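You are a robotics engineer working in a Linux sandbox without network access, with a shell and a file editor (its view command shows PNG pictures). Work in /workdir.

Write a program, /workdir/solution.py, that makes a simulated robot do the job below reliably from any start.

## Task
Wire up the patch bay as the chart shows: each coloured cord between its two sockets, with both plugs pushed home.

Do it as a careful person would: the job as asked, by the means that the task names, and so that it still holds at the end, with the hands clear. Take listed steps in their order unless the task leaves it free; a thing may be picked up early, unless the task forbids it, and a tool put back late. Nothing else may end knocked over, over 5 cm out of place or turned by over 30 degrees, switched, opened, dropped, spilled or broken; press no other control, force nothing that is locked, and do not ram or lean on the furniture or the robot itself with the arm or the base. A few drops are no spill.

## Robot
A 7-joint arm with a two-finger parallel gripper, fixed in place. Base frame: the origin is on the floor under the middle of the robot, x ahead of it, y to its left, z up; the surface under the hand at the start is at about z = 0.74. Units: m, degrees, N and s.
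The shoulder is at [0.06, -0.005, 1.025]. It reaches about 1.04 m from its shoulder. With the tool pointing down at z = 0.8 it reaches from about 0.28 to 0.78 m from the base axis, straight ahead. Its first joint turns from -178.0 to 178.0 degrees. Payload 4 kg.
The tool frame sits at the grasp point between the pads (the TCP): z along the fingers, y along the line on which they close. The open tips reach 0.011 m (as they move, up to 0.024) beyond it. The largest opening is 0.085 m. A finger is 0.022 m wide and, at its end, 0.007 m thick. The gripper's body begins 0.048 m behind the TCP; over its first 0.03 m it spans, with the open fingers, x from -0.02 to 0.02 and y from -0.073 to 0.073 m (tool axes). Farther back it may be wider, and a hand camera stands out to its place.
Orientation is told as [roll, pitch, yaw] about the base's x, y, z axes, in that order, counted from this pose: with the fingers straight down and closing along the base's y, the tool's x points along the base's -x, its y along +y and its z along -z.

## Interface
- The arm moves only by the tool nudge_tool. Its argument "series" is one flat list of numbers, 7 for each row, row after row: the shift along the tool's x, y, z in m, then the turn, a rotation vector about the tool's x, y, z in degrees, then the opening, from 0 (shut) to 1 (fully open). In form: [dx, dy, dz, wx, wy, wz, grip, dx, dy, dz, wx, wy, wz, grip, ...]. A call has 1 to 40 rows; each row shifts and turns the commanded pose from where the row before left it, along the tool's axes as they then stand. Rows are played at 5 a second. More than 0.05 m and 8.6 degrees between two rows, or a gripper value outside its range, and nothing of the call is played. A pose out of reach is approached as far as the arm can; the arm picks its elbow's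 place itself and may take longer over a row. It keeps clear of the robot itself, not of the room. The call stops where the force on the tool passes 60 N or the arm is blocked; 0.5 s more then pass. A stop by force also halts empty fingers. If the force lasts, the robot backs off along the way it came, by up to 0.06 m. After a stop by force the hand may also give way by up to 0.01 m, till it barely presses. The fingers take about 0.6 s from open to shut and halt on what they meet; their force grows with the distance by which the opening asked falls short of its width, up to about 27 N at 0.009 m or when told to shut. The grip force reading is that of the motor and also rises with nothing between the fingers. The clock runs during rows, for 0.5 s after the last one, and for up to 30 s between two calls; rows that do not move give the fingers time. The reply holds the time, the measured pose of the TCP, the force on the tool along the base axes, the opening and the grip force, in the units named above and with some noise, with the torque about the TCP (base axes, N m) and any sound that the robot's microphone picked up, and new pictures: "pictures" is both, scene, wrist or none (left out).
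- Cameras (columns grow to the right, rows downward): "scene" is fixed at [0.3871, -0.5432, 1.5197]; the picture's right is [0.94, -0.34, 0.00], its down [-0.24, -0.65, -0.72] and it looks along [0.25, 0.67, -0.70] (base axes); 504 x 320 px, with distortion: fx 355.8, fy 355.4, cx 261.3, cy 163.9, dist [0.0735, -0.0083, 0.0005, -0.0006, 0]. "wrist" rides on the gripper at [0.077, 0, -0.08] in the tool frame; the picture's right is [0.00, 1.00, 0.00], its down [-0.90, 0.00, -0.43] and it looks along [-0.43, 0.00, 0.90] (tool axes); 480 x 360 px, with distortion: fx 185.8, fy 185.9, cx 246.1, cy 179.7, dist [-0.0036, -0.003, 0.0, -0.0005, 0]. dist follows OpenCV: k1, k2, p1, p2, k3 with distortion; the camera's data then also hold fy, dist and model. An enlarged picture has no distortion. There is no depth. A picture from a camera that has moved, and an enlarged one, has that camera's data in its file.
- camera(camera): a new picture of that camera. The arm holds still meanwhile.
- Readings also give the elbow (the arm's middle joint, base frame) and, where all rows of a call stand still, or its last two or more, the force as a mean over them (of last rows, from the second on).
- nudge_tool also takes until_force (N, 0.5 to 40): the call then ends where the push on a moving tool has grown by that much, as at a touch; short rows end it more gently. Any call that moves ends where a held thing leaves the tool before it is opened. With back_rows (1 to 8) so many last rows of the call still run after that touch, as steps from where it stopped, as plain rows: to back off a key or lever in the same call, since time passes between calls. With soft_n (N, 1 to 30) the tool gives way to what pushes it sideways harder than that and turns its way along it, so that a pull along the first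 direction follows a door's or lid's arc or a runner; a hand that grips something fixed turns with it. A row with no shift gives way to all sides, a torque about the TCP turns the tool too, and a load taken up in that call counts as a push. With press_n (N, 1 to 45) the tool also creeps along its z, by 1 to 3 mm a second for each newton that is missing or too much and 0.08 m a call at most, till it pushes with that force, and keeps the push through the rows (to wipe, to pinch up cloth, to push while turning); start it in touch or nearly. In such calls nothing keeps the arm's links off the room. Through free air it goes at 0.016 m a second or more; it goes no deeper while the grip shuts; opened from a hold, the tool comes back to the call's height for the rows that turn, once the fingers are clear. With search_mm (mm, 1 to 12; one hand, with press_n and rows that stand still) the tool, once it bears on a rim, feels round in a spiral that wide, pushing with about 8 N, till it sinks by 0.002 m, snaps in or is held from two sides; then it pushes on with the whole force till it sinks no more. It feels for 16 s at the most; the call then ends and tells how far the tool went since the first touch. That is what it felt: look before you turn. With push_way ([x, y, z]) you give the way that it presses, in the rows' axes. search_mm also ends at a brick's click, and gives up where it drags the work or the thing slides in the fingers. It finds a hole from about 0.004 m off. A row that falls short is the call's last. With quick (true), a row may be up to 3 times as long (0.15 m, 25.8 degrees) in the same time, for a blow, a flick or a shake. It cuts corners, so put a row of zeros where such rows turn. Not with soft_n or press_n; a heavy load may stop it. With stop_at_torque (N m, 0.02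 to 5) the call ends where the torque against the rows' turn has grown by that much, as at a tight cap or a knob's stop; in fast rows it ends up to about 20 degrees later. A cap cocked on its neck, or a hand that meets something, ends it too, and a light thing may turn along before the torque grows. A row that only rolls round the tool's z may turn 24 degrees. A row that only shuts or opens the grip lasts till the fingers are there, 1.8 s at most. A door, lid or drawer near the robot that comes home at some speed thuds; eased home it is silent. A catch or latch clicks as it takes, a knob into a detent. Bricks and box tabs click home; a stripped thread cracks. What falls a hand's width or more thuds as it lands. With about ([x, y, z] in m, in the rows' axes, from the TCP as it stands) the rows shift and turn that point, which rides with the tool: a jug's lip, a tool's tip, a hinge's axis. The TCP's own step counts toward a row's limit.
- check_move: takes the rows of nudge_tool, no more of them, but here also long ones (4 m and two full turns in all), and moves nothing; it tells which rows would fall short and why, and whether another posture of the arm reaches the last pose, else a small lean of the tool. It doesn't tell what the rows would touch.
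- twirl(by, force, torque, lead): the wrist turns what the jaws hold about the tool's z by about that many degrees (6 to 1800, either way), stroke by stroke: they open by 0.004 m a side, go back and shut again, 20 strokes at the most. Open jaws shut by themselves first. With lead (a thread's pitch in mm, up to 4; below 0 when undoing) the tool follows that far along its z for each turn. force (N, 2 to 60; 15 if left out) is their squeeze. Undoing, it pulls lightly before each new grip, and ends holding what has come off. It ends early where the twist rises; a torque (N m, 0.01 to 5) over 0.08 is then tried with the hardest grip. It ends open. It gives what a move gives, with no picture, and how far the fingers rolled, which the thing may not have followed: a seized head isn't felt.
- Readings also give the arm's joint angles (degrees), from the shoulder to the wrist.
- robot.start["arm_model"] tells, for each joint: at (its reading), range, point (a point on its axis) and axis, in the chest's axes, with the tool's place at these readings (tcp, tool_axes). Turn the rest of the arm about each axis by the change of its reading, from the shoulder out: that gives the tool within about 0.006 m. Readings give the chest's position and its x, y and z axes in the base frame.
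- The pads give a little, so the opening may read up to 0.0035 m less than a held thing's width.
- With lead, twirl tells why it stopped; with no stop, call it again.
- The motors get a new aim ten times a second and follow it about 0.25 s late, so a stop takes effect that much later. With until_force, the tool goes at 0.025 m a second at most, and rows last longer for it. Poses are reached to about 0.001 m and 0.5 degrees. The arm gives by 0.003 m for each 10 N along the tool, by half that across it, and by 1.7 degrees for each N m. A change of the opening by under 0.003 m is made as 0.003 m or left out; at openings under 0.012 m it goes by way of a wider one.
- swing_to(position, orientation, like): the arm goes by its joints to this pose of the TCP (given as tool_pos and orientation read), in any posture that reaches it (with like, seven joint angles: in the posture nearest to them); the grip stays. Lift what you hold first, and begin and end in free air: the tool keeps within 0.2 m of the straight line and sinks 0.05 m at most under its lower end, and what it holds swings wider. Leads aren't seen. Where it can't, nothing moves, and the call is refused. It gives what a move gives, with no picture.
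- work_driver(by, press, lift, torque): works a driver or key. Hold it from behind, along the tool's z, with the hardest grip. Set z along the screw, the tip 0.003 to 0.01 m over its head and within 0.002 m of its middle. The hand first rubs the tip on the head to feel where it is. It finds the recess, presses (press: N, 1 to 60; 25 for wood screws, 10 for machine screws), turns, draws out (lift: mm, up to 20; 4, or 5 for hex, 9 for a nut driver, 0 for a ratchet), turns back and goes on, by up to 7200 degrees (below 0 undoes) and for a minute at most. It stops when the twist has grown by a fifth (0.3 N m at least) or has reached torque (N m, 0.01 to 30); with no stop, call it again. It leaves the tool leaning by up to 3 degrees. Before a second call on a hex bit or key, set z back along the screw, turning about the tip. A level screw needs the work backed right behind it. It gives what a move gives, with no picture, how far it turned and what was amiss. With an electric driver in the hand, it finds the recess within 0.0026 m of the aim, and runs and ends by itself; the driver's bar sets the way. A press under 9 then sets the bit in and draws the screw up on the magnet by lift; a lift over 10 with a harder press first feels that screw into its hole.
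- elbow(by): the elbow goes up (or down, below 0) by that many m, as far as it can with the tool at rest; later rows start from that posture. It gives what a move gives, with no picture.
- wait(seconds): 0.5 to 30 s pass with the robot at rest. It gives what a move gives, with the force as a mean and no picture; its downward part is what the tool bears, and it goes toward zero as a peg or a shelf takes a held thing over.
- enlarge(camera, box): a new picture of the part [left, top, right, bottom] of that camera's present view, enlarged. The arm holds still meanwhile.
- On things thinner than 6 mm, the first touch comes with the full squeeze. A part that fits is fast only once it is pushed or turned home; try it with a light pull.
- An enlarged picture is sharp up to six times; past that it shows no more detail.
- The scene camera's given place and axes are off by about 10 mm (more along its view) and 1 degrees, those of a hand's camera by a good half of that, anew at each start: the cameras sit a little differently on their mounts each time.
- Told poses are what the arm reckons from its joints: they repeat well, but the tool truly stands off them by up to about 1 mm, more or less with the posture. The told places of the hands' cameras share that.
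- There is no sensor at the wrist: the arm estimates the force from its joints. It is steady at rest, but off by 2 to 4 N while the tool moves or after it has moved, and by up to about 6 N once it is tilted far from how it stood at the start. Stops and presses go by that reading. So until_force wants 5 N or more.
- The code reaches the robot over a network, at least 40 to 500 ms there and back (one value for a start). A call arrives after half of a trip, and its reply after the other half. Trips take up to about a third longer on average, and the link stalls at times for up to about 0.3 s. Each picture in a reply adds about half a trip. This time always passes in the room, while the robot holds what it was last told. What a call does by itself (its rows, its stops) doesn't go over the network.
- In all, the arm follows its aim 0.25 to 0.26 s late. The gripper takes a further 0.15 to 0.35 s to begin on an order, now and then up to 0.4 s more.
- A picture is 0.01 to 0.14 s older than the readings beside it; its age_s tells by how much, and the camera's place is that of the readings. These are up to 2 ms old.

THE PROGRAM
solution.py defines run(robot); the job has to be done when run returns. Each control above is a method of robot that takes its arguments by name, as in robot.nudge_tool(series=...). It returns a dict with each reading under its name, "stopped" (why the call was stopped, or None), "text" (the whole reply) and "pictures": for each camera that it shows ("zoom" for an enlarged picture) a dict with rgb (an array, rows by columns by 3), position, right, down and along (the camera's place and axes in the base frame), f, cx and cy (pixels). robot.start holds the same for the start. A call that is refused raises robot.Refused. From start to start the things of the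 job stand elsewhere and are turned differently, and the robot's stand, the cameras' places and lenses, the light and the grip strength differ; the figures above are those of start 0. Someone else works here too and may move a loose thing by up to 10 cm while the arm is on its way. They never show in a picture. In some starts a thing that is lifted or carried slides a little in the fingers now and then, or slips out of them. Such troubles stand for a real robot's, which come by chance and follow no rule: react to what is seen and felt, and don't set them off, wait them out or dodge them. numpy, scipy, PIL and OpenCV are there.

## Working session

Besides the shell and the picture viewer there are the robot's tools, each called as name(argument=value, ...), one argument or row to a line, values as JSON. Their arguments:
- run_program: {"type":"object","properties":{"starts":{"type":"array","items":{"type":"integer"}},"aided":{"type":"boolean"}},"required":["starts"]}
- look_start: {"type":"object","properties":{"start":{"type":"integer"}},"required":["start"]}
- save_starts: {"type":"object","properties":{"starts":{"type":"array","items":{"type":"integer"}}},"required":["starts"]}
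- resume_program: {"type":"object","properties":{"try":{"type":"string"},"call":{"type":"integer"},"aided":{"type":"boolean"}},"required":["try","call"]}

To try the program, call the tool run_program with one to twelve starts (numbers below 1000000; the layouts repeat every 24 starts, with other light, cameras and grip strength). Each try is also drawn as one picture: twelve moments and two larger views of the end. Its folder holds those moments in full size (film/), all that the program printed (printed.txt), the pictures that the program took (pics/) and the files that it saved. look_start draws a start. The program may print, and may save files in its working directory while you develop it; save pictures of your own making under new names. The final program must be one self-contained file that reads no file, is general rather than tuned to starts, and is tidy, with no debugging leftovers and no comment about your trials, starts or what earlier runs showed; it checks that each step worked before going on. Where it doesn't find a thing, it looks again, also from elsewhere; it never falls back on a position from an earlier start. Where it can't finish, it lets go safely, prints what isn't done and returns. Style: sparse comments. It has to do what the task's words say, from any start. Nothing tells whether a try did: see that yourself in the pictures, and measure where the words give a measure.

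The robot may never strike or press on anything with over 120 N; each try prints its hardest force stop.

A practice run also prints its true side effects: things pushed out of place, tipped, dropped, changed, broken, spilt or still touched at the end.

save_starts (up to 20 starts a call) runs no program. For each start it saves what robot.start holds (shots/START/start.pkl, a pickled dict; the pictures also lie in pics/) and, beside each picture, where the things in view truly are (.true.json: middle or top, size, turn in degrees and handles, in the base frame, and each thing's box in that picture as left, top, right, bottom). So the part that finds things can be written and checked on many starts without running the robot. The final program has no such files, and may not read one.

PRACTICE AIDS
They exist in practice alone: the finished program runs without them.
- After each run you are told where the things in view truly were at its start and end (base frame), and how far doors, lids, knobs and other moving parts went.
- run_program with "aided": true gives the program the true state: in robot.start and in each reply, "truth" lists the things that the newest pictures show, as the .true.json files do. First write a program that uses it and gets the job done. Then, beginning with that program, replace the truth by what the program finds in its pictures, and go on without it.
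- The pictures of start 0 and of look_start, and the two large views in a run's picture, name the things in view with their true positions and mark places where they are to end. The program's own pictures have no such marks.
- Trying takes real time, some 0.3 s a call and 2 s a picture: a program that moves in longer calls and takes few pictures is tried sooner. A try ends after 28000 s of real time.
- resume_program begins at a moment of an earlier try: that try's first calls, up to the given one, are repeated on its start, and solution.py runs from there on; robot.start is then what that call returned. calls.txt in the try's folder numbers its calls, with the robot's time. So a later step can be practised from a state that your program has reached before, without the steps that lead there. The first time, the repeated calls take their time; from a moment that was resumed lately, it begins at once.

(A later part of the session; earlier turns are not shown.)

View /workdir/v/b.png

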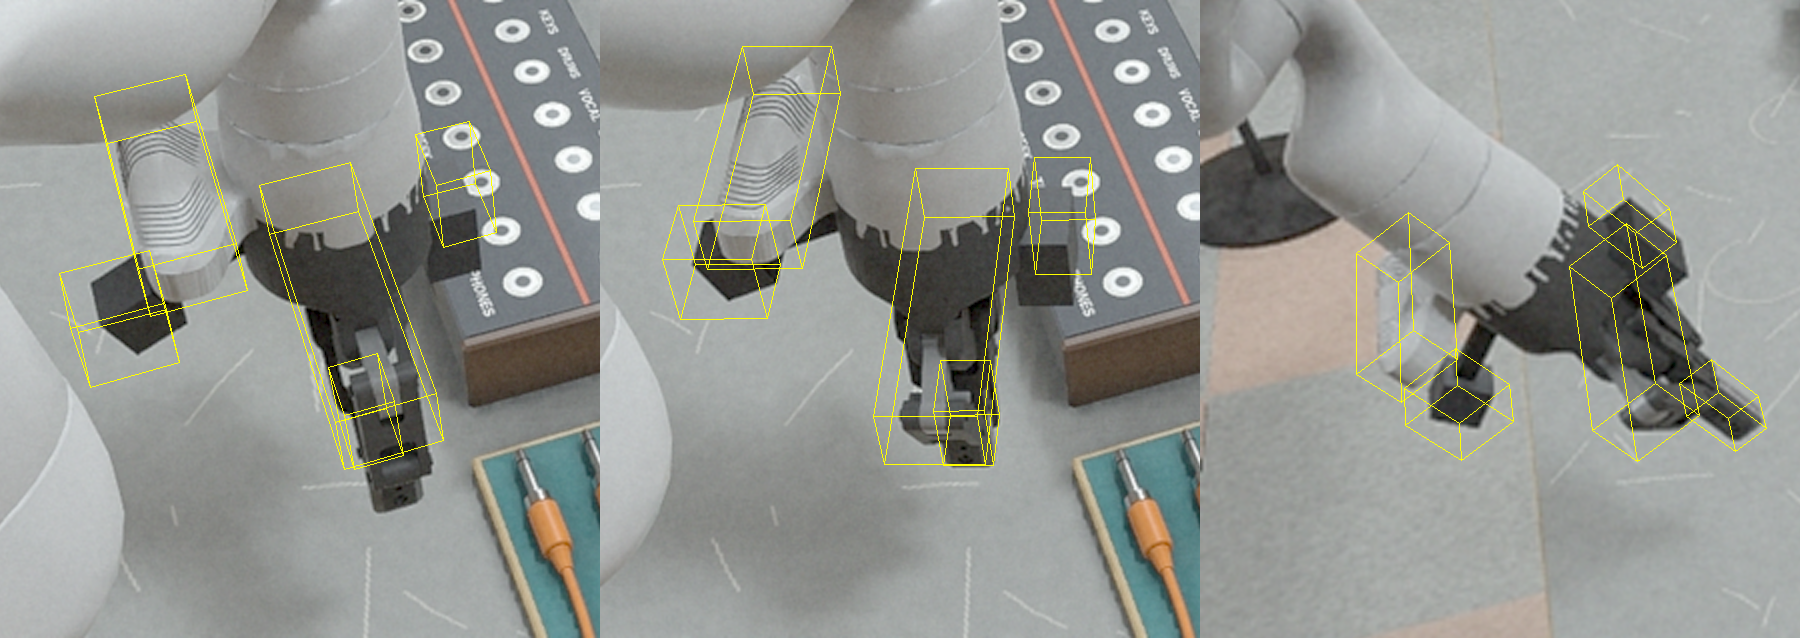

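View /workdir/v/a.png

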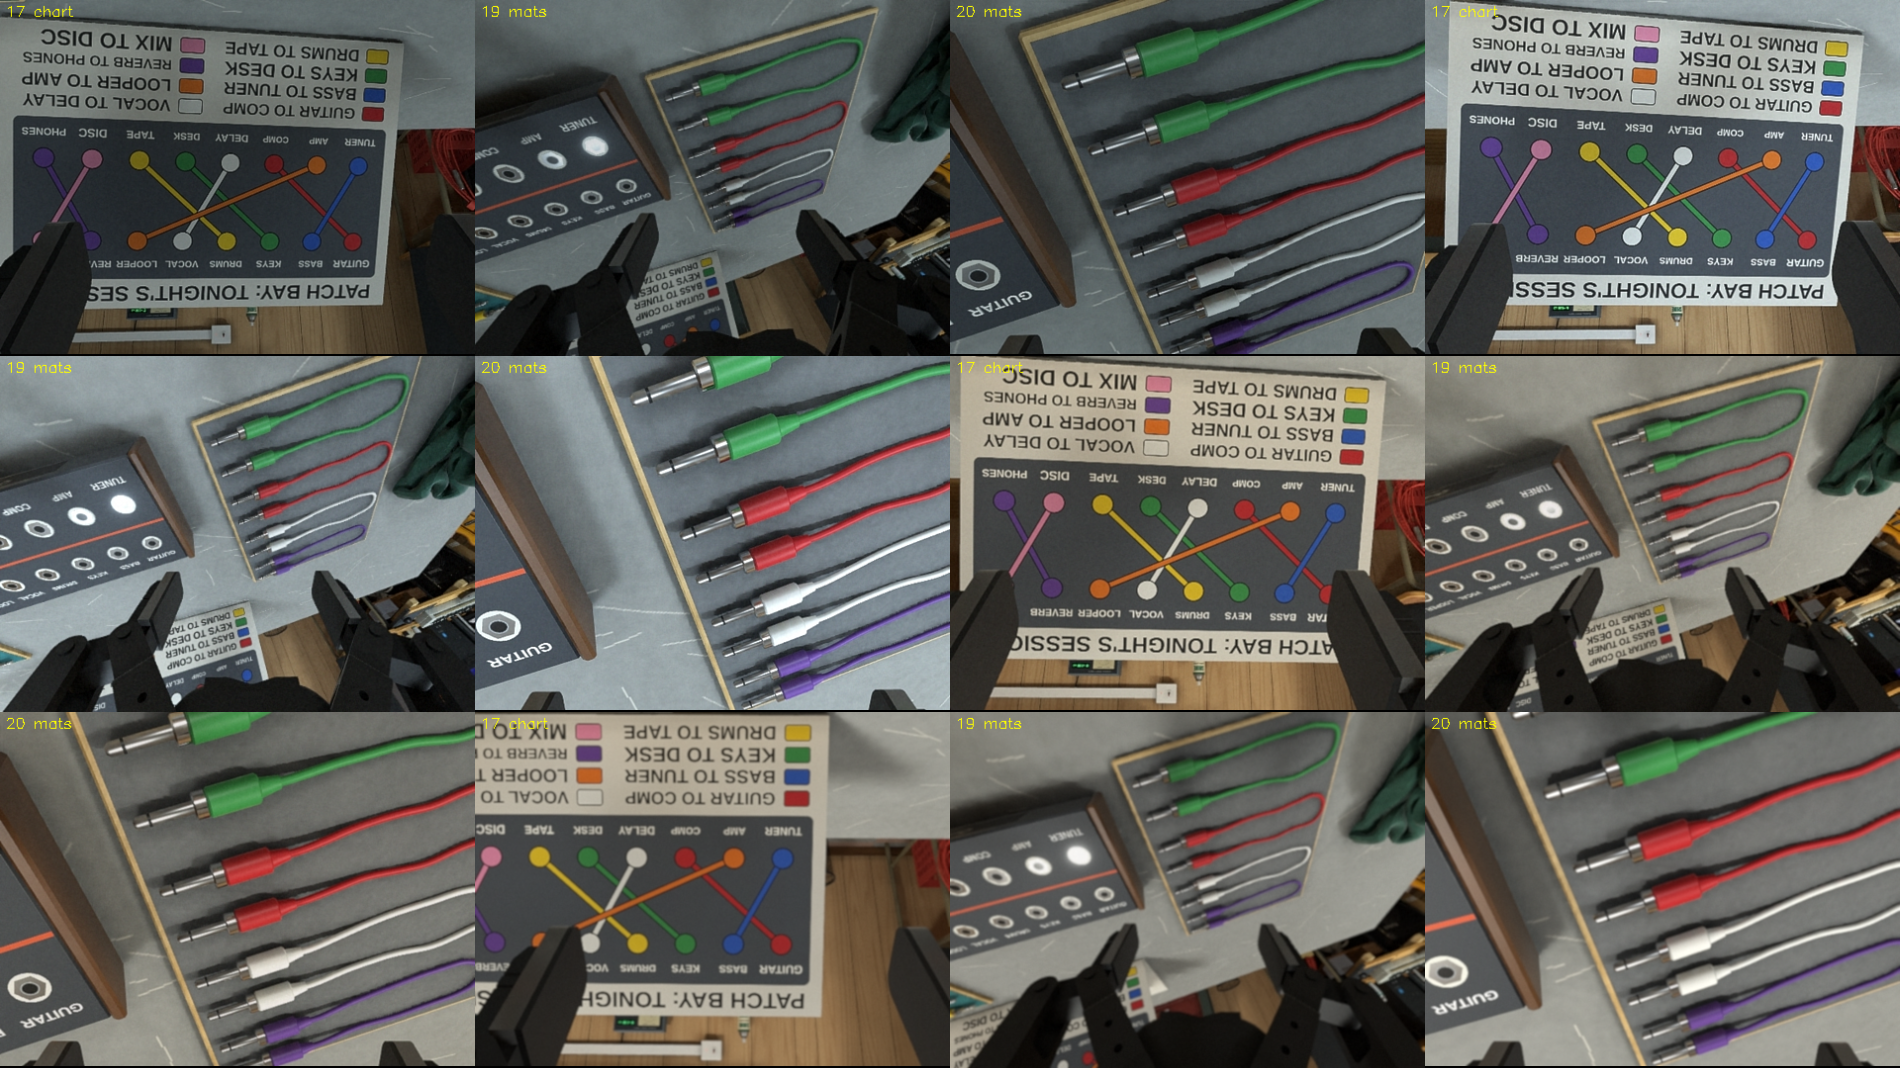

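```bash
cd /workdir && ls -la . src runs && cat src/a_core.py
```

```text
.:
total 80
drwxr-xr-x  8 agent agent  4096 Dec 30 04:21 .
drwxr-xr-x 22 root  root   4096 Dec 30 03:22 ..
-rw-r--r--  1 agent agent  2012 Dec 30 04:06 ba0.py
-rw-r--r--  1 agent agent  2011 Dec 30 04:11 kin0.py
-rw-r--r--  1 agent agent   758 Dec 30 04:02 mont.py
-rw-r--r--  1 agent agent   269 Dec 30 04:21 off.py
drwxr-xr-x  2 agent agent  4096 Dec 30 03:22 pics
drwxr-xr-x 15 agent agent  4096 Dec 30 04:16 runs
-rw-r--r--  1 agent agent   935 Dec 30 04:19 sheet.py
drwxr-xr-x 26 agent agent  4096 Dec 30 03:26 shots
-rw-r--r--  1 agent agent 23536 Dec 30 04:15 solution.py
drwxr-xr-x  2 agent agent  4096 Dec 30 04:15 src
drwxr-xr-x  3 agent agent  4096 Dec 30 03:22 start0
-rw-r--r--  1 agent agent  1756 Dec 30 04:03 tri.py
drwxr-xr-x  2 agent agent  4096 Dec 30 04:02 v

runs:
total 60
drwxr-xr-x 15 agent agent 4096 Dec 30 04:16 .
drwxr-xr-x  8 agent agent 4096 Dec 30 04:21 ..
drwxr-xr-x  4 agent agent 4096 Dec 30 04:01 003_start0
drwxr-xr-x  4 agent agent 4096 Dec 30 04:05 004_start0
drwxr-xr-x  4 agent agent 4096 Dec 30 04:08 005_start0
drwxr-xr-x  4 agent agent 4096 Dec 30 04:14 006_start0
drwxr-xr-x  4 agent agent 4096 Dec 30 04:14 006_start14
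drwxr-xr-x  4 agent agent 4096 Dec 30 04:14 006_start19
drwxr-xr-x  4 agent agent 4096 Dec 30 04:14 006_start23
drwxr-xr-x  4 agent agent 4096 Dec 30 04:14 006_start4
drwxr-xr-x  4 agent agent 4096 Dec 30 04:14 006_start9
drwxr-xr-x  4 agent agent 4096 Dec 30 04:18 007_start0
drwxr-xr-x  4 agent agent 4096 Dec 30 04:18 007_start14
drwxr-xr-x  4 agent agent 4096 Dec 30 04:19 007_start23
drwxr-xr-x  4 agent agent 4096 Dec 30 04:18 007_start9

src:
total 48
drwxr-xr-x 2 agent agent  4096 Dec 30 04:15 .
drwxr-xr-x 8 agent agent  4096 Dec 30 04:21 ..
-rw-r--r-- 1 agent agent 12019 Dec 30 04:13 a_core.py
-rw-r--r-- 1 agent agent  4440 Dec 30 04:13 b_bay.py
-rw-r--r-- 1 agent agent  2508 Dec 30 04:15 dev.py
-rw-r--r-- 1 agent agent  1460 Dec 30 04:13 e1.py
-rw-r--r-- 1 agent agent  4569 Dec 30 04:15 e2.py
-rw-r--r-- 1 agent agent  2744 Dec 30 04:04 x_base.py
"""Wire up a patch bay as its chart shows, cord by cord."""
import cv2
import numpy as np
from scipy.ndimage import map_coordinates
from scipy.optimize import least_squares, linear_sum_assignment
from scipy.spatial.transform import Rotation

EX, EY, UP = np.eye(3)
DOWN = np.diag([-1.0, 1.0, -1.0])

# Sizes of the parts, in metres.
PITCH, ROW_GAP = 0.038, 0.052
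BAY_HALF = np.array([0.059, 0.160])
BAY_HEIGHT, NUT_HEIGHT = 0.040, 0.002
MAT_HEIGHT = 0.004
PAD_END, PAD_HALF = 0.0187, 0.011
FULL_OPEN = 0.0853
CAMERA_AT = np.array([0.077, 0.0, -0.08])


class Trouble(Exception):
    pass


# ---------------------------------------------------------------- geometry

def norm(v):
    return float(np.linalg.norm(v))


def unit(v):
    v = np.asarray(v, float)
    return v / np.maximum(np.linalg.norm(v, axis=-1, keepdims=True), 1e-12)


def flat(v):
    return np.array([v[0], v[1], 0.0])


def heading(deg):
    return np.array([np.cos(np.radians(deg)), np.sin(np.radians(deg)), 0.0])


def bearing(v):
    return float(np.degrees(np.arctan2(v[1], v[0])))


def wrap(deg):
    return (deg + 180.0) % 360.0 - 180.0


def angle(a, b):
    return float(np.degrees(np.arccos(np.clip(unit(a) @ unit(b), -1, 1))))


def exp_rot(vec):
    return cv2.Rodrigues(np.asarray(vec, float))[0]


def log_rot(R):
    return Rotation.from_matrix(R).as_rotvec()


def turn(axis, deg):
    return exp_rot(unit(axis) * np.radians(deg))


def from_rpy(rpy):
    return Rotation.from_euler('xyz', rpy, degrees=True).as_matrix() @ DOWN


def to_rpy(R):
    return Rotation.from_matrix(R @ DOWN).as_euler('xyz', degrees=True)


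def floats(v):
    return [float(x) for x in v]


class Arm:
    """Model of the arm: which poses it reaches, and how it follows a path."""

    def __init__(self, start):
        model = start['arm_model']
        chest = np.array(start['chest position'])
        self.at = np.radians(model['at'])
        self.limit = np.radians(model['range'])
        self.axes = unit(model['axis'])
        self.points = np.array(model['point']) + chest
        self.tcp = np.array(model['tcp']) + chest
        self.tool = Rotation.from_matrix(np.array(model['tool_axes']).T).as_matrix()
        tcp, self.upright, _, points = self.forward(np.zeros(7))
        self.shoulder = points[1]
        self.upper, self.fore, self.last = np.diff([*points[[1, 3, 5], 2], tcp[2]])

    def forward(self, q):
        R, t, axes, points = np.eye(3), np.zeros(3), np.empty((7, 3)), np.empty((7, 3))
        for i in range(7):
            axes[i], points[i] = R @ self.axes[i], R @ self.points[i] + t
            R = R @ exp_rot(self.axes[i] * (q[i] - self.at[i]))
            t = points[i] - R @ self.points[i]
        return R @ self.tcp + t, R @ self.tool, axes, points

    def postures(self, p, R):
        """Near solutions for n poses: joints (n, m, 7) and their room in degrees (n, m)."""
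        p, R = np.reshape(p, (-1, 1, 3)), np.reshape(R, (-1, 1, 3, 3))
        swivel = np.radians(np.arange(-60, 61, 15))[None, :, None]
        span = p - self.last * R[..., 2] - self.shoulder
        d = np.linalg.norm(span, axis=-1, keepdims=True)
        e = span / d
        side = unit(np.cross(UP, e))
        lift = np.arccos(np.clip((d * d + self.upper ** 2 - self.fore ** 2) / (2 * d * self.upper), -1, 1))
        u = e * np.cos(lift) + np.sin(lift) * (np.cos(swivel) * np.cross(e, side) + np.sin(swivel) * side)
        f = unit(span - self.upper * u)
        q1, q2 = np.arctan2(u[..., 1], u[..., 0]), np.arccos(u[..., 2])
        y2 = unit(np.cross(UP, u))
        x2 = np.cross(y2, u)
        q3 = -np.arctan2((f * y2).sum(-1), (f * x2).sum(-1) + 1e-9)
        q4 = np.arccos(np.clip((f * u).sum(-1), -1, 1))
        y4 = np.sin(q3)[..., None] * x2 + np.cos(q3)[..., None] * y2
        W = np.stack([np.cross(y4, f), y4, f], -2) @ R @ self.upright.T
        q6 = np.arccos(np.clip(W[..., 2, 2], -1, 1))
        sets = [np.stack([q1, q2, q3, q4, -np.arctan2(s * W[..., 1, 2], s * W[..., 0, 2]), s * q6,
                          -np.arctan2(s * W[..., 2, 1], -s * W[..., 2, 0])], -1) for s in (1, -1)]
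        q = np.concatenate(sets, 1)
        return q, self.room(q)

    def room(self, q):
        gap = np.degrees(np.minimum(q - self.limit[:, 0], self.limit[:, 1] - q))
        gap[..., 3] = np.minimum(gap[..., 3], (np.degrees(q[..., 3]) - 12) * 0.6)
        gap[..., 1] = np.minimum(gap[..., 1], 98 - np.abs(np.degrees(q[..., 1])))
        return gap.min(-1)

    def follow(self, q, path):
        """Joints at the end of a path of poses, and the least room on the way."""
        q, least = q.copy(), 90.0
        p0, R0 = self.forward(q)[:2]
        for p1, R1 in path:
            spin = log_rot(R1 @ R0.T)
            n = int(max(1, norm(p1 - p0) / 0.025, norm(spin) / 0.09))
            for k in [*range(1, n + 1), n]:
                q = self.step(q, p0 + (p1 - p0) * k / n, exp_rot(spin * k / n) @ R0)
                least = min(least, float(self.room(q)))
            p0, R0 = p1, R1
            if least < -10 or norm(self.forward(q)[0] - p1) > 0.004:
                return q, -90.0
        return q, least

    def step(self, q, p, R):
        here, axes_here, axes, points = self.forward(q)
        J = np.vstack([np.cross(axes, here - points).T, axes.T])
        miss = np.r_[p - here, cv2.Rodrigues(R @ axes_here.T)[0].ravel()]
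        return q + J.T @ np.linalg.solve(J @ J.T + 2e-5 * np.eye(6), miss)

    def settle(self, q, p, R):
        for _ in range(4):
            q = self.step(q, p, R)
        return q


class View:
    """A picture with its camera; `mount` corrects the told place and axes."""

    def __init__(self, picture, mount=np.zeros(6)):
        self.rgb = np.ascontiguousarray(picture['rgb'])
        self.height, self.width = self.rgb.shape[:2]
        self.f = np.array([picture['f'], picture.get('fy', picture['f'])])
        self.c = np.array([picture['cx'], picture['cy']])
        self.dist = np.array(picture.get('dist', np.zeros(5)), float)
        axes = np.column_stack([picture['right'], picture['down'], picture['along']])
        self.told = np.array(picture['position'], float), Rotation.from_matrix(axes).as_matrix()
        self.correct(mount)

    def correct(self, mount):
        self.origin = self.told[0] + self.told[1] @ mount[:3]
        self.axes = self.told[1] @ exp_rot(mount[3:])

    def depth(self, points):
        return (points - self.origin) @ self.axes[:, 2]

    def bend(self, xy):
        k1, k2, p1, p2, k3 = self.dist
        x, y = xy[..., 0], xy[..., 1]
        r2 = np.minimum(x * x + y * y, 4.0)
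        gain = 1 + r2 * (k1 + r2 * (k2 + r2 * k3))
        return np.stack([x * gain + 2 * p1 * x * y + p2 * (r2 + 2 * x * x),
                         y * gain + p1 * (r2 + 2 * y * y) + 2 * p2 * x * y], -1)

    def project(self, points):
        q = (points - self.origin) @ self.axes
        xy = q[..., :2] / np.maximum(q[..., 2:], 1e-3)
        return (self.bend(xy) if self.dist.any() else xy) * self.f + self.c

    def rays(self, uv):
        seen = xy = (np.asarray(uv, float) - self.c) / self.f
        for _ in range(4):
            xy = xy + seen - self.bend(xy)
        return unit(np.concatenate([xy, np.ones_like(xy[..., :1])], -1) @ self.axes.T)

    def on_level(self, uv, z):
        d = self.rays(uv)
        return self.origin + d * ((z - self.origin[2]) / np.minimum(d[..., 2:], -1e-3))

    def shows(self, uv, margin=0):
        return ((uv >= margin) & (uv <= [self.width - 1 - margin, self.height - 1 - margin])).all(-1)

    def sample(self, image, uv):
        at = [uv[..., 1], uv[..., 0]]
        if image.ndim == 2:
            return map_coordinates(image, at, order=1, mode='nearest')
        return np.stack([map_coordinates(image[..., k], at, order=1, mode='nearest')
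                         for k in range(image.shape[2])], -1)


class Hand:
    """Moves the tool along poses given in the base frame, and takes pictures."""

    def __init__(self, robot):
        self.robot = robot
        self.arm = Arm(robot.start)
        self.mount = np.zeros(6)
        self.lens = robot.start['pictures']['wrist']
        self.opening = FULL_OPEN
        self.take(robot.start, True)

    def take(self, reply, reset=False):
        self.reply = reply
        self.p, self.R = np.array(reply['tool_pos']), from_rpy(reply['orientation'])
        self.q = np.radians(reply['joint angles'])
        self.width = reply['gripper_width']
        self.force = np.array(reply.get('mean force', reply['wrist_force']))
        if reset or reply['stopped'] or not self.near(*self.aim, 0.006, 3):
            self.aim = self.p, self.R

    def near(self, p, R, shift=0.004, deg=2.5):
        return norm(self.p - p) < shift and np.degrees(norm(log_rot(self.R.T @ R))) < deg

    def play(self, rows, **options):
        grip = float(np.clip(self.opening / FULL_OPEN, 0, 1))
        series = [x for row in rows for x in (*floats(row), grip)]
        options.setdefault('pictures', 'none')
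        self.take(self.robot.nudge_tool(series=series, **options), 'press_n' in options)
        return self.reply

    def move(self, path, speed=0.2, spin=40.0, rest=0, **options):
        """Follow a list of poses; tells whether the last one was reached."""
        rows, poses = [], []
        p0, R0 = self.aim
        for p1, R1 in path:
            vec = log_rot(R0.T @ R1)
            n = int(np.ceil(max(norm(p1 - p0) * 5 / speed, np.degrees(norm(vec)) * 5 / spin, 1e-6)))
            for k in range(n):
                rows.append([*(p1 - p0) / n @ R0 @ exp_rot(vec * k / n), *np.degrees(vec / n)])
                poses.append((p0 + (p1 - p0) * (k + 1) / n, R0 @ exp_rot(vec * (k + 1) / n)))
            p0, R0 = p1, R1
        rows += [np.zeros(6)] * rest
        poses += [(p0, R0)] * rest
        for i in range(0, len(rows), 40):
            self.aim = goal = poses[i:i + 40][-1]
            last = i + 40 >= len(rows)
            self.play(rows[i:i + 40], **(options if last else {**options, 'pictures': 'none'}))
            if self.reply['stopped'] or not self.near(*goal, 0.006, 3):
                return False
        return True

    def grip(self, opening):
        self.opening = opening
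        self.play([np.zeros(6)])

    def swing(self, p, R, q):
        try:
            reply = self.robot.swing_to(position=floats(p), orientation=floats(to_rpy(R)),
                                        like=floats(np.degrees(q)))
        except self.robot.Refused:
            return False
        self.aim = p, R
        self.take(reply)
        return self.near(p, R)

    def view(self):
        return View(self.robot.camera(camera='wrist')['pictures']['wrist'], self.mount)

    def blind_view(self, p=None, R=None):
        """The hand camera at a pose of the tool, without a picture."""
        p, R = (self.p, self.R) if p is None else (p, R)
        start = self.robot.start
        p0, R0 = np.array(start['tool_pos']), from_rpy(start['orientation'])
        M = R @ R0.T
        moved = {key: M @ self.lens[key] for key in ('right', 'down', 'along')}
        return View({**self.lens, **moved, 'position': p + M @ (self.lens['position'] - p0)}, self.mount)

    def zoom(self, point, half):
        """An enlarged picture that shows `half` metres above and below a point."""
        eye = self.blind_view()
        size = np.array([eye.width, eye.height])
        h = np.clip(half * eye.f[0] / max(eye.depth(point), 0.05), eye.height / 12, eye.height / 2)
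        reach = size * h / eye.height
        centre = np.clip(eye.project(point), reach, size - reach)
        box = [int(round(x)) for x in (*(centre - reach), *(centre + reach))]
        return View(self.robot.enlarge(camera='wrist', box=box)['pictures']['zoom'], self.mount)


def eye_pose(target, distance, R, off=0.0):
    """The TCP's place that puts `target` before the hand camera, `off` degrees above its axis."""
    tilt = np.radians(25.4 - off)
    return target - R @ (CAMERA_AT + distance * np.array([-np.sin(tilt), 0.0, np.cos(tilt)]))
```

```bash
cd /workdir && cat src/b_bay.py src/dev.py src/e1.py src/e2.py off.py sheet.py mont.py
```

```text
# ---------------------------------------------------------------- the bay

class Bay:
    """Socket (row, column): row 0 is the front row, column 0 the leftmost."""

    GRID = np.array([[(row - 0.5) * ROW_GAP, (3.5 - col) * PITCH, 0.0] for row in (0, 1) for col in range(8)])

    def __init__(self, centre, yaw):
        self.centre, self.yaw = np.array(centre, float), float(yaw)
        self.axes = turn(UP, yaw)
        self.table = self.centre[2] - BAY_HEIGHT

    def at(self, x, y, z=0.0):
        return self.centre + self.axes @ [x, y, z]

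    def local(self, points):
        return (points - self.centre) @ self.axes

    def discs(self):
        return self.centre + self.GRID @ self.axes.T

    def socket(self, place):
        return self.discs()[8 * place[0] + place[1]] + NUT_HEIGHT * UP


def bright_discs(view, level):
    """Pixel centres of round, light patches of a socket's size on a dark ground."""
    grey = cv2.resize(view.rgb.min(2), None, fx=3, fy=3, interpolation=cv2.INTER_CUBIC)
    middle = np.percentile(grey, 60)
    found = []
    for gain in (1.0, 0.85, 1.15, 0.7, 1.35, 1.6):
        mask = (grey > min(gain * middle, 240)).astype(np.uint8)
        for line in cv2.findContours(mask, cv2.RETR_LIST, cv2.CHAIN_APPROX_NONE)[0]:
            area = -cv2.contourArea(line, True)
            if area < 120 or len(line) > 900:
                continue
            centre, (a, b), _ = cv2.fitEllipse(line)
            if not a > 0.3 * b or abs(area / (np.pi * a * b / 4) - 1) > 0.04:
                continue
            rim = view.on_level((line[::4, 0] - 1) / 3, level)[:, :2]
            radii = np.linalg.norm(rim - rim.mean(0), axis=1)
            uv = (np.array(centre) - 1) / 3
            if 0.0075 < radii.mean() < 0.0125 and radii.std() < 0.13 * radii.mean() \
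                    and all(norm(uv - other) > a / 6 for other in found):
                found.append(uv)
    return np.array(found).reshape(-1, 2)


def match_grid(points, least):
    """The bay whose sockets best explain points on its top, or None."""
    best, best_score = None, least - 0.5
    xy, grid = points[:, :2], Bay.GRID[:, :2]
    for i, j in zip(*np.nonzero(xy[:, None, 1] > xy[None, :, 1])):
        along = xy[i] - xy[j]
        steps = round(norm(along) / PITCH)
        if not 2 <= steps <= 4 or abs(norm(along) / steps / PITCH - 1) > 0.1:
            continue
        c, s = along[[1, 0]] / (steps * PITCH)
        shape = grid @ np.array([[c, -s], [s, c]])
        guess = xy[i] + shape[None] - shape[:, None]
        gaps = np.linalg.norm(guess[:, :, None] - xy, axis=-1).min(2)
        scores = np.clip(1.3 - gaps / 0.008, 0, 1).sum(1)
        k = scores.argmax()
        if scores[k] > best_score:
            best_score = scores[k]
            best = Bay([*guess[k].mean(0), points[0, 2]], -np.degrees(np.arctan2(s, c)))
    return best


def pair_discs(view, discs, bay, reach):
    if not len(discs):
        return np.zeros(0, int), discs
    gaps = np.linalg.norm(bay.discs()[:, None] - view.on_level(discs, bay.centre[2]), axis=2)
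    hit = np.nonzero(gaps.min(1) < reach)[0]
    return hit, discs[gaps.argmin(1)[hit]]


def calibrate(views, bay):
    """Fit the camera's mount and the bay's place to several views of the sockets."""
    discs = [bright_discs(view, bay.centre[2]) for view in views]
    x = np.r_[np.zeros(6), bay.centre, bay.yaw]

    def misses(x, pairs):
        model = Bay(x[6:9], x[9]).discs()
        out = [x[:3] / 0.05, x[3:6] / 0.1]
        for view, (hit, uv) in zip(views, pairs):
            view.correct(x[:6])
            out.append((view.project(model[hit]) - uv).ravel())
        return np.concatenate(out)

    pairs = []
    for view, seen in zip(views, discs):
        view.correct(x[:6])
        own = match_grid(view.on_level(seen, bay.centre[2]), 12) if len(seen) else None
        agrees = own is not None and norm(own.centre - bay.centre) < 0.03
        pairs.append(pair_discs(view, seen, own, 0.008 if agrees else 0) if own else pair_discs(view, seen, bay, 0))
    for reach in (0.004, 0.002, 0.002):
        fit = least_squares(misses, x, args=(pairs,), loss='soft_l1', f_scale=0.4, x_scale='jac')
        x = fit.x
        misses(x, pairs)
        bay = Bay(x[6:9], x[9])
        pairs = [pair_discs(view, seen, bay, reach) for view, seen in zip(views, discs)]
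    return x[:6], bay, sum(len(hit) >= 10 for hit, _ in pairs), float(np.median(np.abs(fit.fun)))


import pickle, time
LOG=open('log.txt','a') if __name__!='offline' else None
def dlog(*a):
    print(*a,file=LOG,flush=True)
class Spy:
    def __init__(s, robot):
        s._r=robot; s.start=robot.start; s.Refused=robot.Refused; s.n=0; s.log=[]; s.t0=time.time(); s.last=robot.start; s.tag=''
    def __getattr__(s, name):
        fn=getattr(s._r,name)
        def call(**kw):
            t=time.time()
            try: r=fn(**kw)
            except s.Refused as e:
                dlog('   REFUSED',name,e); raise
            s.n+=1
            if 'tool_pos' in r and name not in('camera','enlarge'):
                s.last=r
                extra=[l for l in r['text'].split('\n') if l.split(':')[0] not in ('clock','tool_pos','orientation','wrist_force','moment','gripper_width','finger_force','joint angles','elbow','chest position','chest axes','mean force') and not l.startswith('joints allow')]
                dlog('  #%d %s t=%.1f p=%s o=%s F=%s w=%.4f q=%s real %.0f/%.0f %s'%(s.n,name[:5],r['clock'],r['tool_pos'],r['orientation'],r.get('mean force',r['wrist_force']),r['gripper_width'],np.round(r['joint angles']).astype(int).tolist(),time.time()-t,time.time()-s.t0,' | '.join(extra)[:260]))
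            if r.get('pictures'):
                pickle.dump(dict(n=s.n,tag=s.tag,kw=kw,pictures=r['pictures'],truth=r.get('truth'),state={k:v for k,v in s.last.items() if k not in('pictures','truth','arm_model')}),open('c%04d.pkl'%s.n,'wb'))
                dlog('  #%d %s picture %s'%(s.n,name,s.tag))
            s.reply=r
            return r
        return call
def scene_zoom(robot,P,half):
    v=View(robot.start['pictures']['scene']); u=v.project(np.array(P,float)); h=half*v.f[0]/v.depth(np.array(P,float))
    box=[max(0,u[0]-h*1.575),max(0,u[1]-h),min(504,u[0]+h*1.575),min(320,u[1]+h)]
    return robot.enlarge(camera='scene',box=[int(b) for b in box])

def true_plugs(truth,colour):
    cord=[t for t in truth if t['name']==colour+' patch cord']
    out=[]
    for t in truth:
        if t['name']==colour+' jack plug':
            c=np.array(t['centre']); s,co=np.sin(np.radians(t['tilt'])),np.cos(np.radians(t['tilt']))
            best=None
            for a in (1,-1):
                for b in (1,-1):
                    ax=a*s*heading(t['yaw']+90)+b*co*UP
                    d=min(norm(c-0.038*ax-np.array(k)) for k in cord[0]['corners']) if cord else 0
                    if best is None or d<best[0]: best=(d,ax)
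            out.append((c+0.036*best[1],best[1]))
    return out
def run(robot):
    robot=Spy(robot); h=Hand(robot)
    robot.tag='over'
    R=from_rpy([0,0,-20])
    h.move([(np.array([0.52,0.13,1.08]),R)],rest=1)
    v=h.view()
    d=bright_discs(v,0.785); bay=match_grid(v.on_level(d,0.785),11)
    print(len(d),bay and (bay.centre,bay.yaw))
    if bay is None:
        v=h.zoom(np.array([0.6,0.13,0.785]),0.2)
        d=bright_discs(v,0.785); bay=match_grid(v.on_level(d,0.785),11)
        print(len(d),bay and (bay.centre,bay.yaw))
    views=[]
    robot.tag='cal'
    for rpy,dist in [([0,0,-15],0.21),([0,5,-60],0.23),([-18,-5,-100],0.25),([18,-5,-50],0.22),([-18,-10,-10],0.2),([0,-25,0],0.18)]:
        R=from_rpy(rpy); ok=h.move([(eye_pose(bay.centre,dist,R,10),R)],rest=1)
        views.append(h.view())
    h.mount,bay,n,err=calibrate(views,bay)
    print('CAL',h.mount[:3].round(4),np.degrees(h.mount[3:]).round(2),bay.centre.round(4),round(bay.yaw,2),n,round(err,2))
    pickle.dump((h.mount,bay.centre,bay.yaw),open('cal.pkl','wb'))
    robot.tag='chart'
    R=from_rpy([0,-40,0]); h.move([(bay.at(0.02,0,0.24),R)],rest=1)
    h.view(); h.zoom(bay.at(0.3,0,0.12),0.16)
    h.opening=FULL_OPEN
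    robot.tag='mats'
    for side in (1,-1):
        for dx,dy in ((0.0,0.0),(0.06,-0.08)):
            R=from_rpy([side*15,-15,-15])
            T=bay.at(0.03+dx,side*0.25,-0.03)
            h.move([(bay.at(0,0,0.2),h.R),(eye_pose(T,0.24,R,10)+[0,side*dy,0],R)][(dx>0):],rest=1)
            h.view(); h.zoom(T,0.1)
def grasp_pose(tip,t,alpha,floor,skew=0,flip=False):
    t=turn(UP,skew)@t if skew else t
    y=unit(np.cross(t,UP)); n=np.cross(y,t); a=np.radians(alpha)
    z=t*np.sin(a)-n*np.cos(a); x=t*np.cos(a)+n*np.sin(a)
    if flip: x=-x
    R=np.column_stack([x,np.cross(z,x),z])
    return R
def grasp(tip,t,alpha,floor,skew=0,flip=False):
    R=grasp_pose(tip,t,alpha,floor,skew,flip)
    b=tip-0.049*t; t2=turn(UP,skew)@t
    n=np.cross(unit(np.cross(t2,UP)),t2)
    p=b-0.007*np.sin(np.radians(2*alpha))*t2
    low=min((R@[sx*PAD_HALF,0,PAD_END])[2] for sx in(1,-1))
    p=p+n*max(0.007*np.cos(np.radians(alpha)),(floor+0.0012-low-p[2])/n[2])
    return p,R
def travel(h,path,then=[]):
    q,room=h.arm.follow(h.q,path+then)
    if room>6: return h.move(path)
    top=np.array([path[0][0][0],path[0][0][1],max(1.02,path[0][0][2])])
    qs,rooms=h.arm.postures(top,path[0][1]); best=None
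    for k in np.argsort(-rooms[0])[:8]:
        q0=h.arm.settle(qs[0,k],top,path[0][1]); r=min(h.arm.follow(q0,path+then)[1],25)-0.1*abs(np.degrees(q0[2]))
        if best is None or r>best[0]: best=(r,q0)
    dlog('swing',room,best[0])
    h.move([(np.array([h.p[0],h.p[1],max(h.p[2],1.0)]),h.R)])
    h.swing(top,path[0][1],best[1])
    return h.move(path)
BAYS={0.1781:(0.5775,0.2361,-0.42),0.0841:(0.5781,0.2376,1.26),0.1299:(0.5782,0.029,-3.79),-0.2996:(0.5699,0.1342,-0.84),0.0925:(0.6329,0.1777,1.22),-0.3659:(0.6072,0.0329,-0.5)}
def run(robot):
    robot=Spy(robot); h=Hand(robot)
    key=robot.start['tool_pos'][1]; b=BAYS[key]; bay=Bay([b[0],b[1],0.785],b[2]); T=0.745
    var={0.1781:0,0.0841:1,0.1299:2,-0.2996:3}[key]
    def snap(tag):
        robot.tag=tag; r=scene_zoom(robot,bay.at(-0.1,0,0.1),0.27); return r['truth']
    def look(colour):
        r=scene_zoom(robot,bay.at(-0.1,0,0.0),0.16); P=true_plugs(r['truth'],colour); dlog([(a.round(3),b.round(2)) for a,b in P]); return P
    def pick(tip,t,alpha,floor,then,flip=False):
        p,R=grasp(tip,t,alpha,floor,0,flip); h.opening=0.027
        travel(h,[(p+0.2*UP,R),(p+0.03*UP,R)],[(p,R)]+then(p,R)); h.move([(p,R)],speed=0.06); h.grip(0)
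        return h.R.T@(tip-h.p),h.R.T@t
    def held_pose(tip_h,R,tip): return tip-R@tip_h,R
    def put(tip_h,t_h,place,lean,via):
        S=bay.socket(place); R=upright(t_h,lean); p=S-R@tip_h
        h.move(via+[(p+0.05*UP,R)],speed=0.12,spin=30); snap('hover')
        h.move([(p+0.004*UP,R)],speed=0.08)
        h.play([np.zeros(6)]*20,press_n=20,search_mm=5,push_way=floats(-R.T@UP))
        h.grip(0.024); h.move([(h.p-0.05*R[:,2],R),(h.p-0.05*R[:,2]+0.17*UP,R)]); snap('in')
    def upright(t_h,lean):
        a=np.column_stack([t_h,EY-t_h*t_h[1],np.cross(t_h,EY)]); y=np.cross(heading(lean),UP)*-1
        y=np.cross(heading(lean),-UP)*-1
        for s in (1,-1):
            R=np.column_stack([-UP,s*y,np.cross(-UP,s*y)])@np.linalg.inv(a)
            R=Rotation.from_matrix(R).as_matrix()
            if R[:,0]@heading(lean)>0: return R
    colour='green' if var!=2 else 'orange'; place=(0,4) if var!=2 else (0,1)
    ys=bay.socket(place)[1]; xs=bay.centre[0]-0.16
    tip,t=min(true_plugs(robot.start['truth'],colour),key=lambda P:P[0][0])
    sgn=np.sign(t[1])
    yaw={0:0,1:180,2:0,3:0}[var]
    R0=grasp(tip,t,0,0.749,0,False)[1]
    tip_h,t_h=pick(tip,t,0,0.749,lambda p,R:[(np.array([xs,ys,1.1]),turn(UP,yaw/2)@R),(np.array([xs,ys,1.1]),turn(UP,yaw)@R)])
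    R=h.aim[1]
    if var==3:
        h.move([(h.p+0.03*UP,R),(np.array([xs-0.03,h.p[1],0.8]),R)],speed=0.1); snap('drag')
        h.move([(np.array([xs-0.03,ys-0.1,0.8]),R)],speed=0.1); snap('drag')
        h.move([(np.array([xs-0.03,ys-0.1,0.7615]),R)],speed=0.05)
    else:
        h.move([(h.p+[0,0,0.15],R)],speed=0.12); snap('lift')
        h.move([(h.p+[-0.05,0,0.2],R)],speed=0.12); snap('lift')
        R1=turn(UP,yaw/2)@R; R=turn(UP,yaw)@R
        y0=ys+(-0.16 if var<2 else 0.1)
        h.move([(np.array([xs,(y0+h.p[1])/2,1.12]),R1),(np.array([xs,y0,1.12]),R)],speed=0.12,rest=3); snap('hang')
        way=[(0,1.03),(0.05,0.95),(0.1,0.87),(0.08,0.8),(0.05,0.7615)] if var!=1 else [(0,1.03),(0.08,0.95),(0.17,0.87),(0.25,0.8),(0.28,0.7615)]
        for dy,z in way:
            h.move([(np.array([xs+(1.12-z)*0.1,y0+dy*(1 if var<2 else -1),z]),R)],speed=0.08); snap('lower')
    h.grip(0.03); h.move([(h.p+0.2*UP,R)]); snap('laid')
    P=look(colour)
    tip,t=min(P,key=lambda P:norm(P[0][:2]-h.p[:2]-(R@tip_h)[:2]))
    tip_h,t_h=pick(tip,t,60,T,lambda p,R:[(p+0.1*UP,R),(bay.socket(place)+0.1*UP,from_rpy([0,-30,0]))])
    put(tip_h,t_h,place,180,[(h.p+0.08*UP,h.R)])
    P=look(colour)
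import sys,pickle,os,glob,json,time
os.chdir('/workdir')
import numpy as np,cv2
def lib(*parts):
    g={'__name__':'offline'}
    for p in parts: exec(compile(open(f'src/{p}.py').read(),f'src/{p}.py','exec'),g)
    return g
from sheet import load
from mont import mont
import sys,glob,pickle,cv2,re
from mont import mont
def load(run,pat='.',lo=0,hi=99999,cam=None):
    out=[]
    for f in sorted(glob.glob(f'runs/{run}/c[0-9]*.pkl')):
        if not lo<=int(f[-8:-4])<=hi: continue
        d=pickle.load(open(f,'rb'))
        if re.search(pat,d['tag']) and (cam is None or d['kw'].get('camera')==cam): out.append(d)
    return out
def tile(d):
    im=list(d['pictures'].values())[-1]['rgb'][:,:,::-1].copy()
    cv2.putText(im,'%d %s'%(d['n'],d['tag']),(5,16),0,0.5,(0,255,255),1); return im
if __name__=='__main__':
    runs,pat,cols=sys.argv[1].split(','),sys.argv[2],int(sys.argv[3])
    lo,hi=(int(sys.argv[4]),int(sys.argv[5])) if len(sys.argv)>5 else (0,99999)
    cam=sys.argv[6] if len(sys.argv)>6 else None
    ims=[tile(d) for r in runs for d in load(r,pat,lo,hi,cam)]
    w=min(640,1900//cols); h=int(w*max(i.shape[0]/i.shape[1] for i in ims)); mont(ims,'v/a.png',cols,w,h); print(len(ims))
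import sys,cv2,numpy as np,os
def mont(files,out,cols=3,w=640,h=480):
    ims=[]
    for f in files:
        im=cv2.imread(f) if isinstance(f,str) else f
        s=min(w/im.shape[1],h/im.shape[0])
        im=cv2.resize(im,None,fx=s,fy=s,interpolation=cv2.INTER_CUBIC if s>1 else cv2.INTER_AREA)
        c=np.zeros((h,w,3),np.uint8); c[:im.shape[0],:im.shape[1]]=im[:h,:w]
        if isinstance(f,str): cv2.putText(c,os.path.basename(f)[:-4],(5,18),0,0.55,(0,255,255),1)
        ims.append(c)
    while len(ims)%cols: ims.append(np.zeros((h,w,3),np.uint8))
    cv2.imwrite(out,np.vstack([np.hstack(ims[i:i+cols]) for i in range(0,len(ims),cols)]))
if __name__=='__main__':
    mont(sys.argv[5:],sys.argv[1],int(sys.argv[2]),int(sys.argv[3]),int(sys.argv[4]))
```

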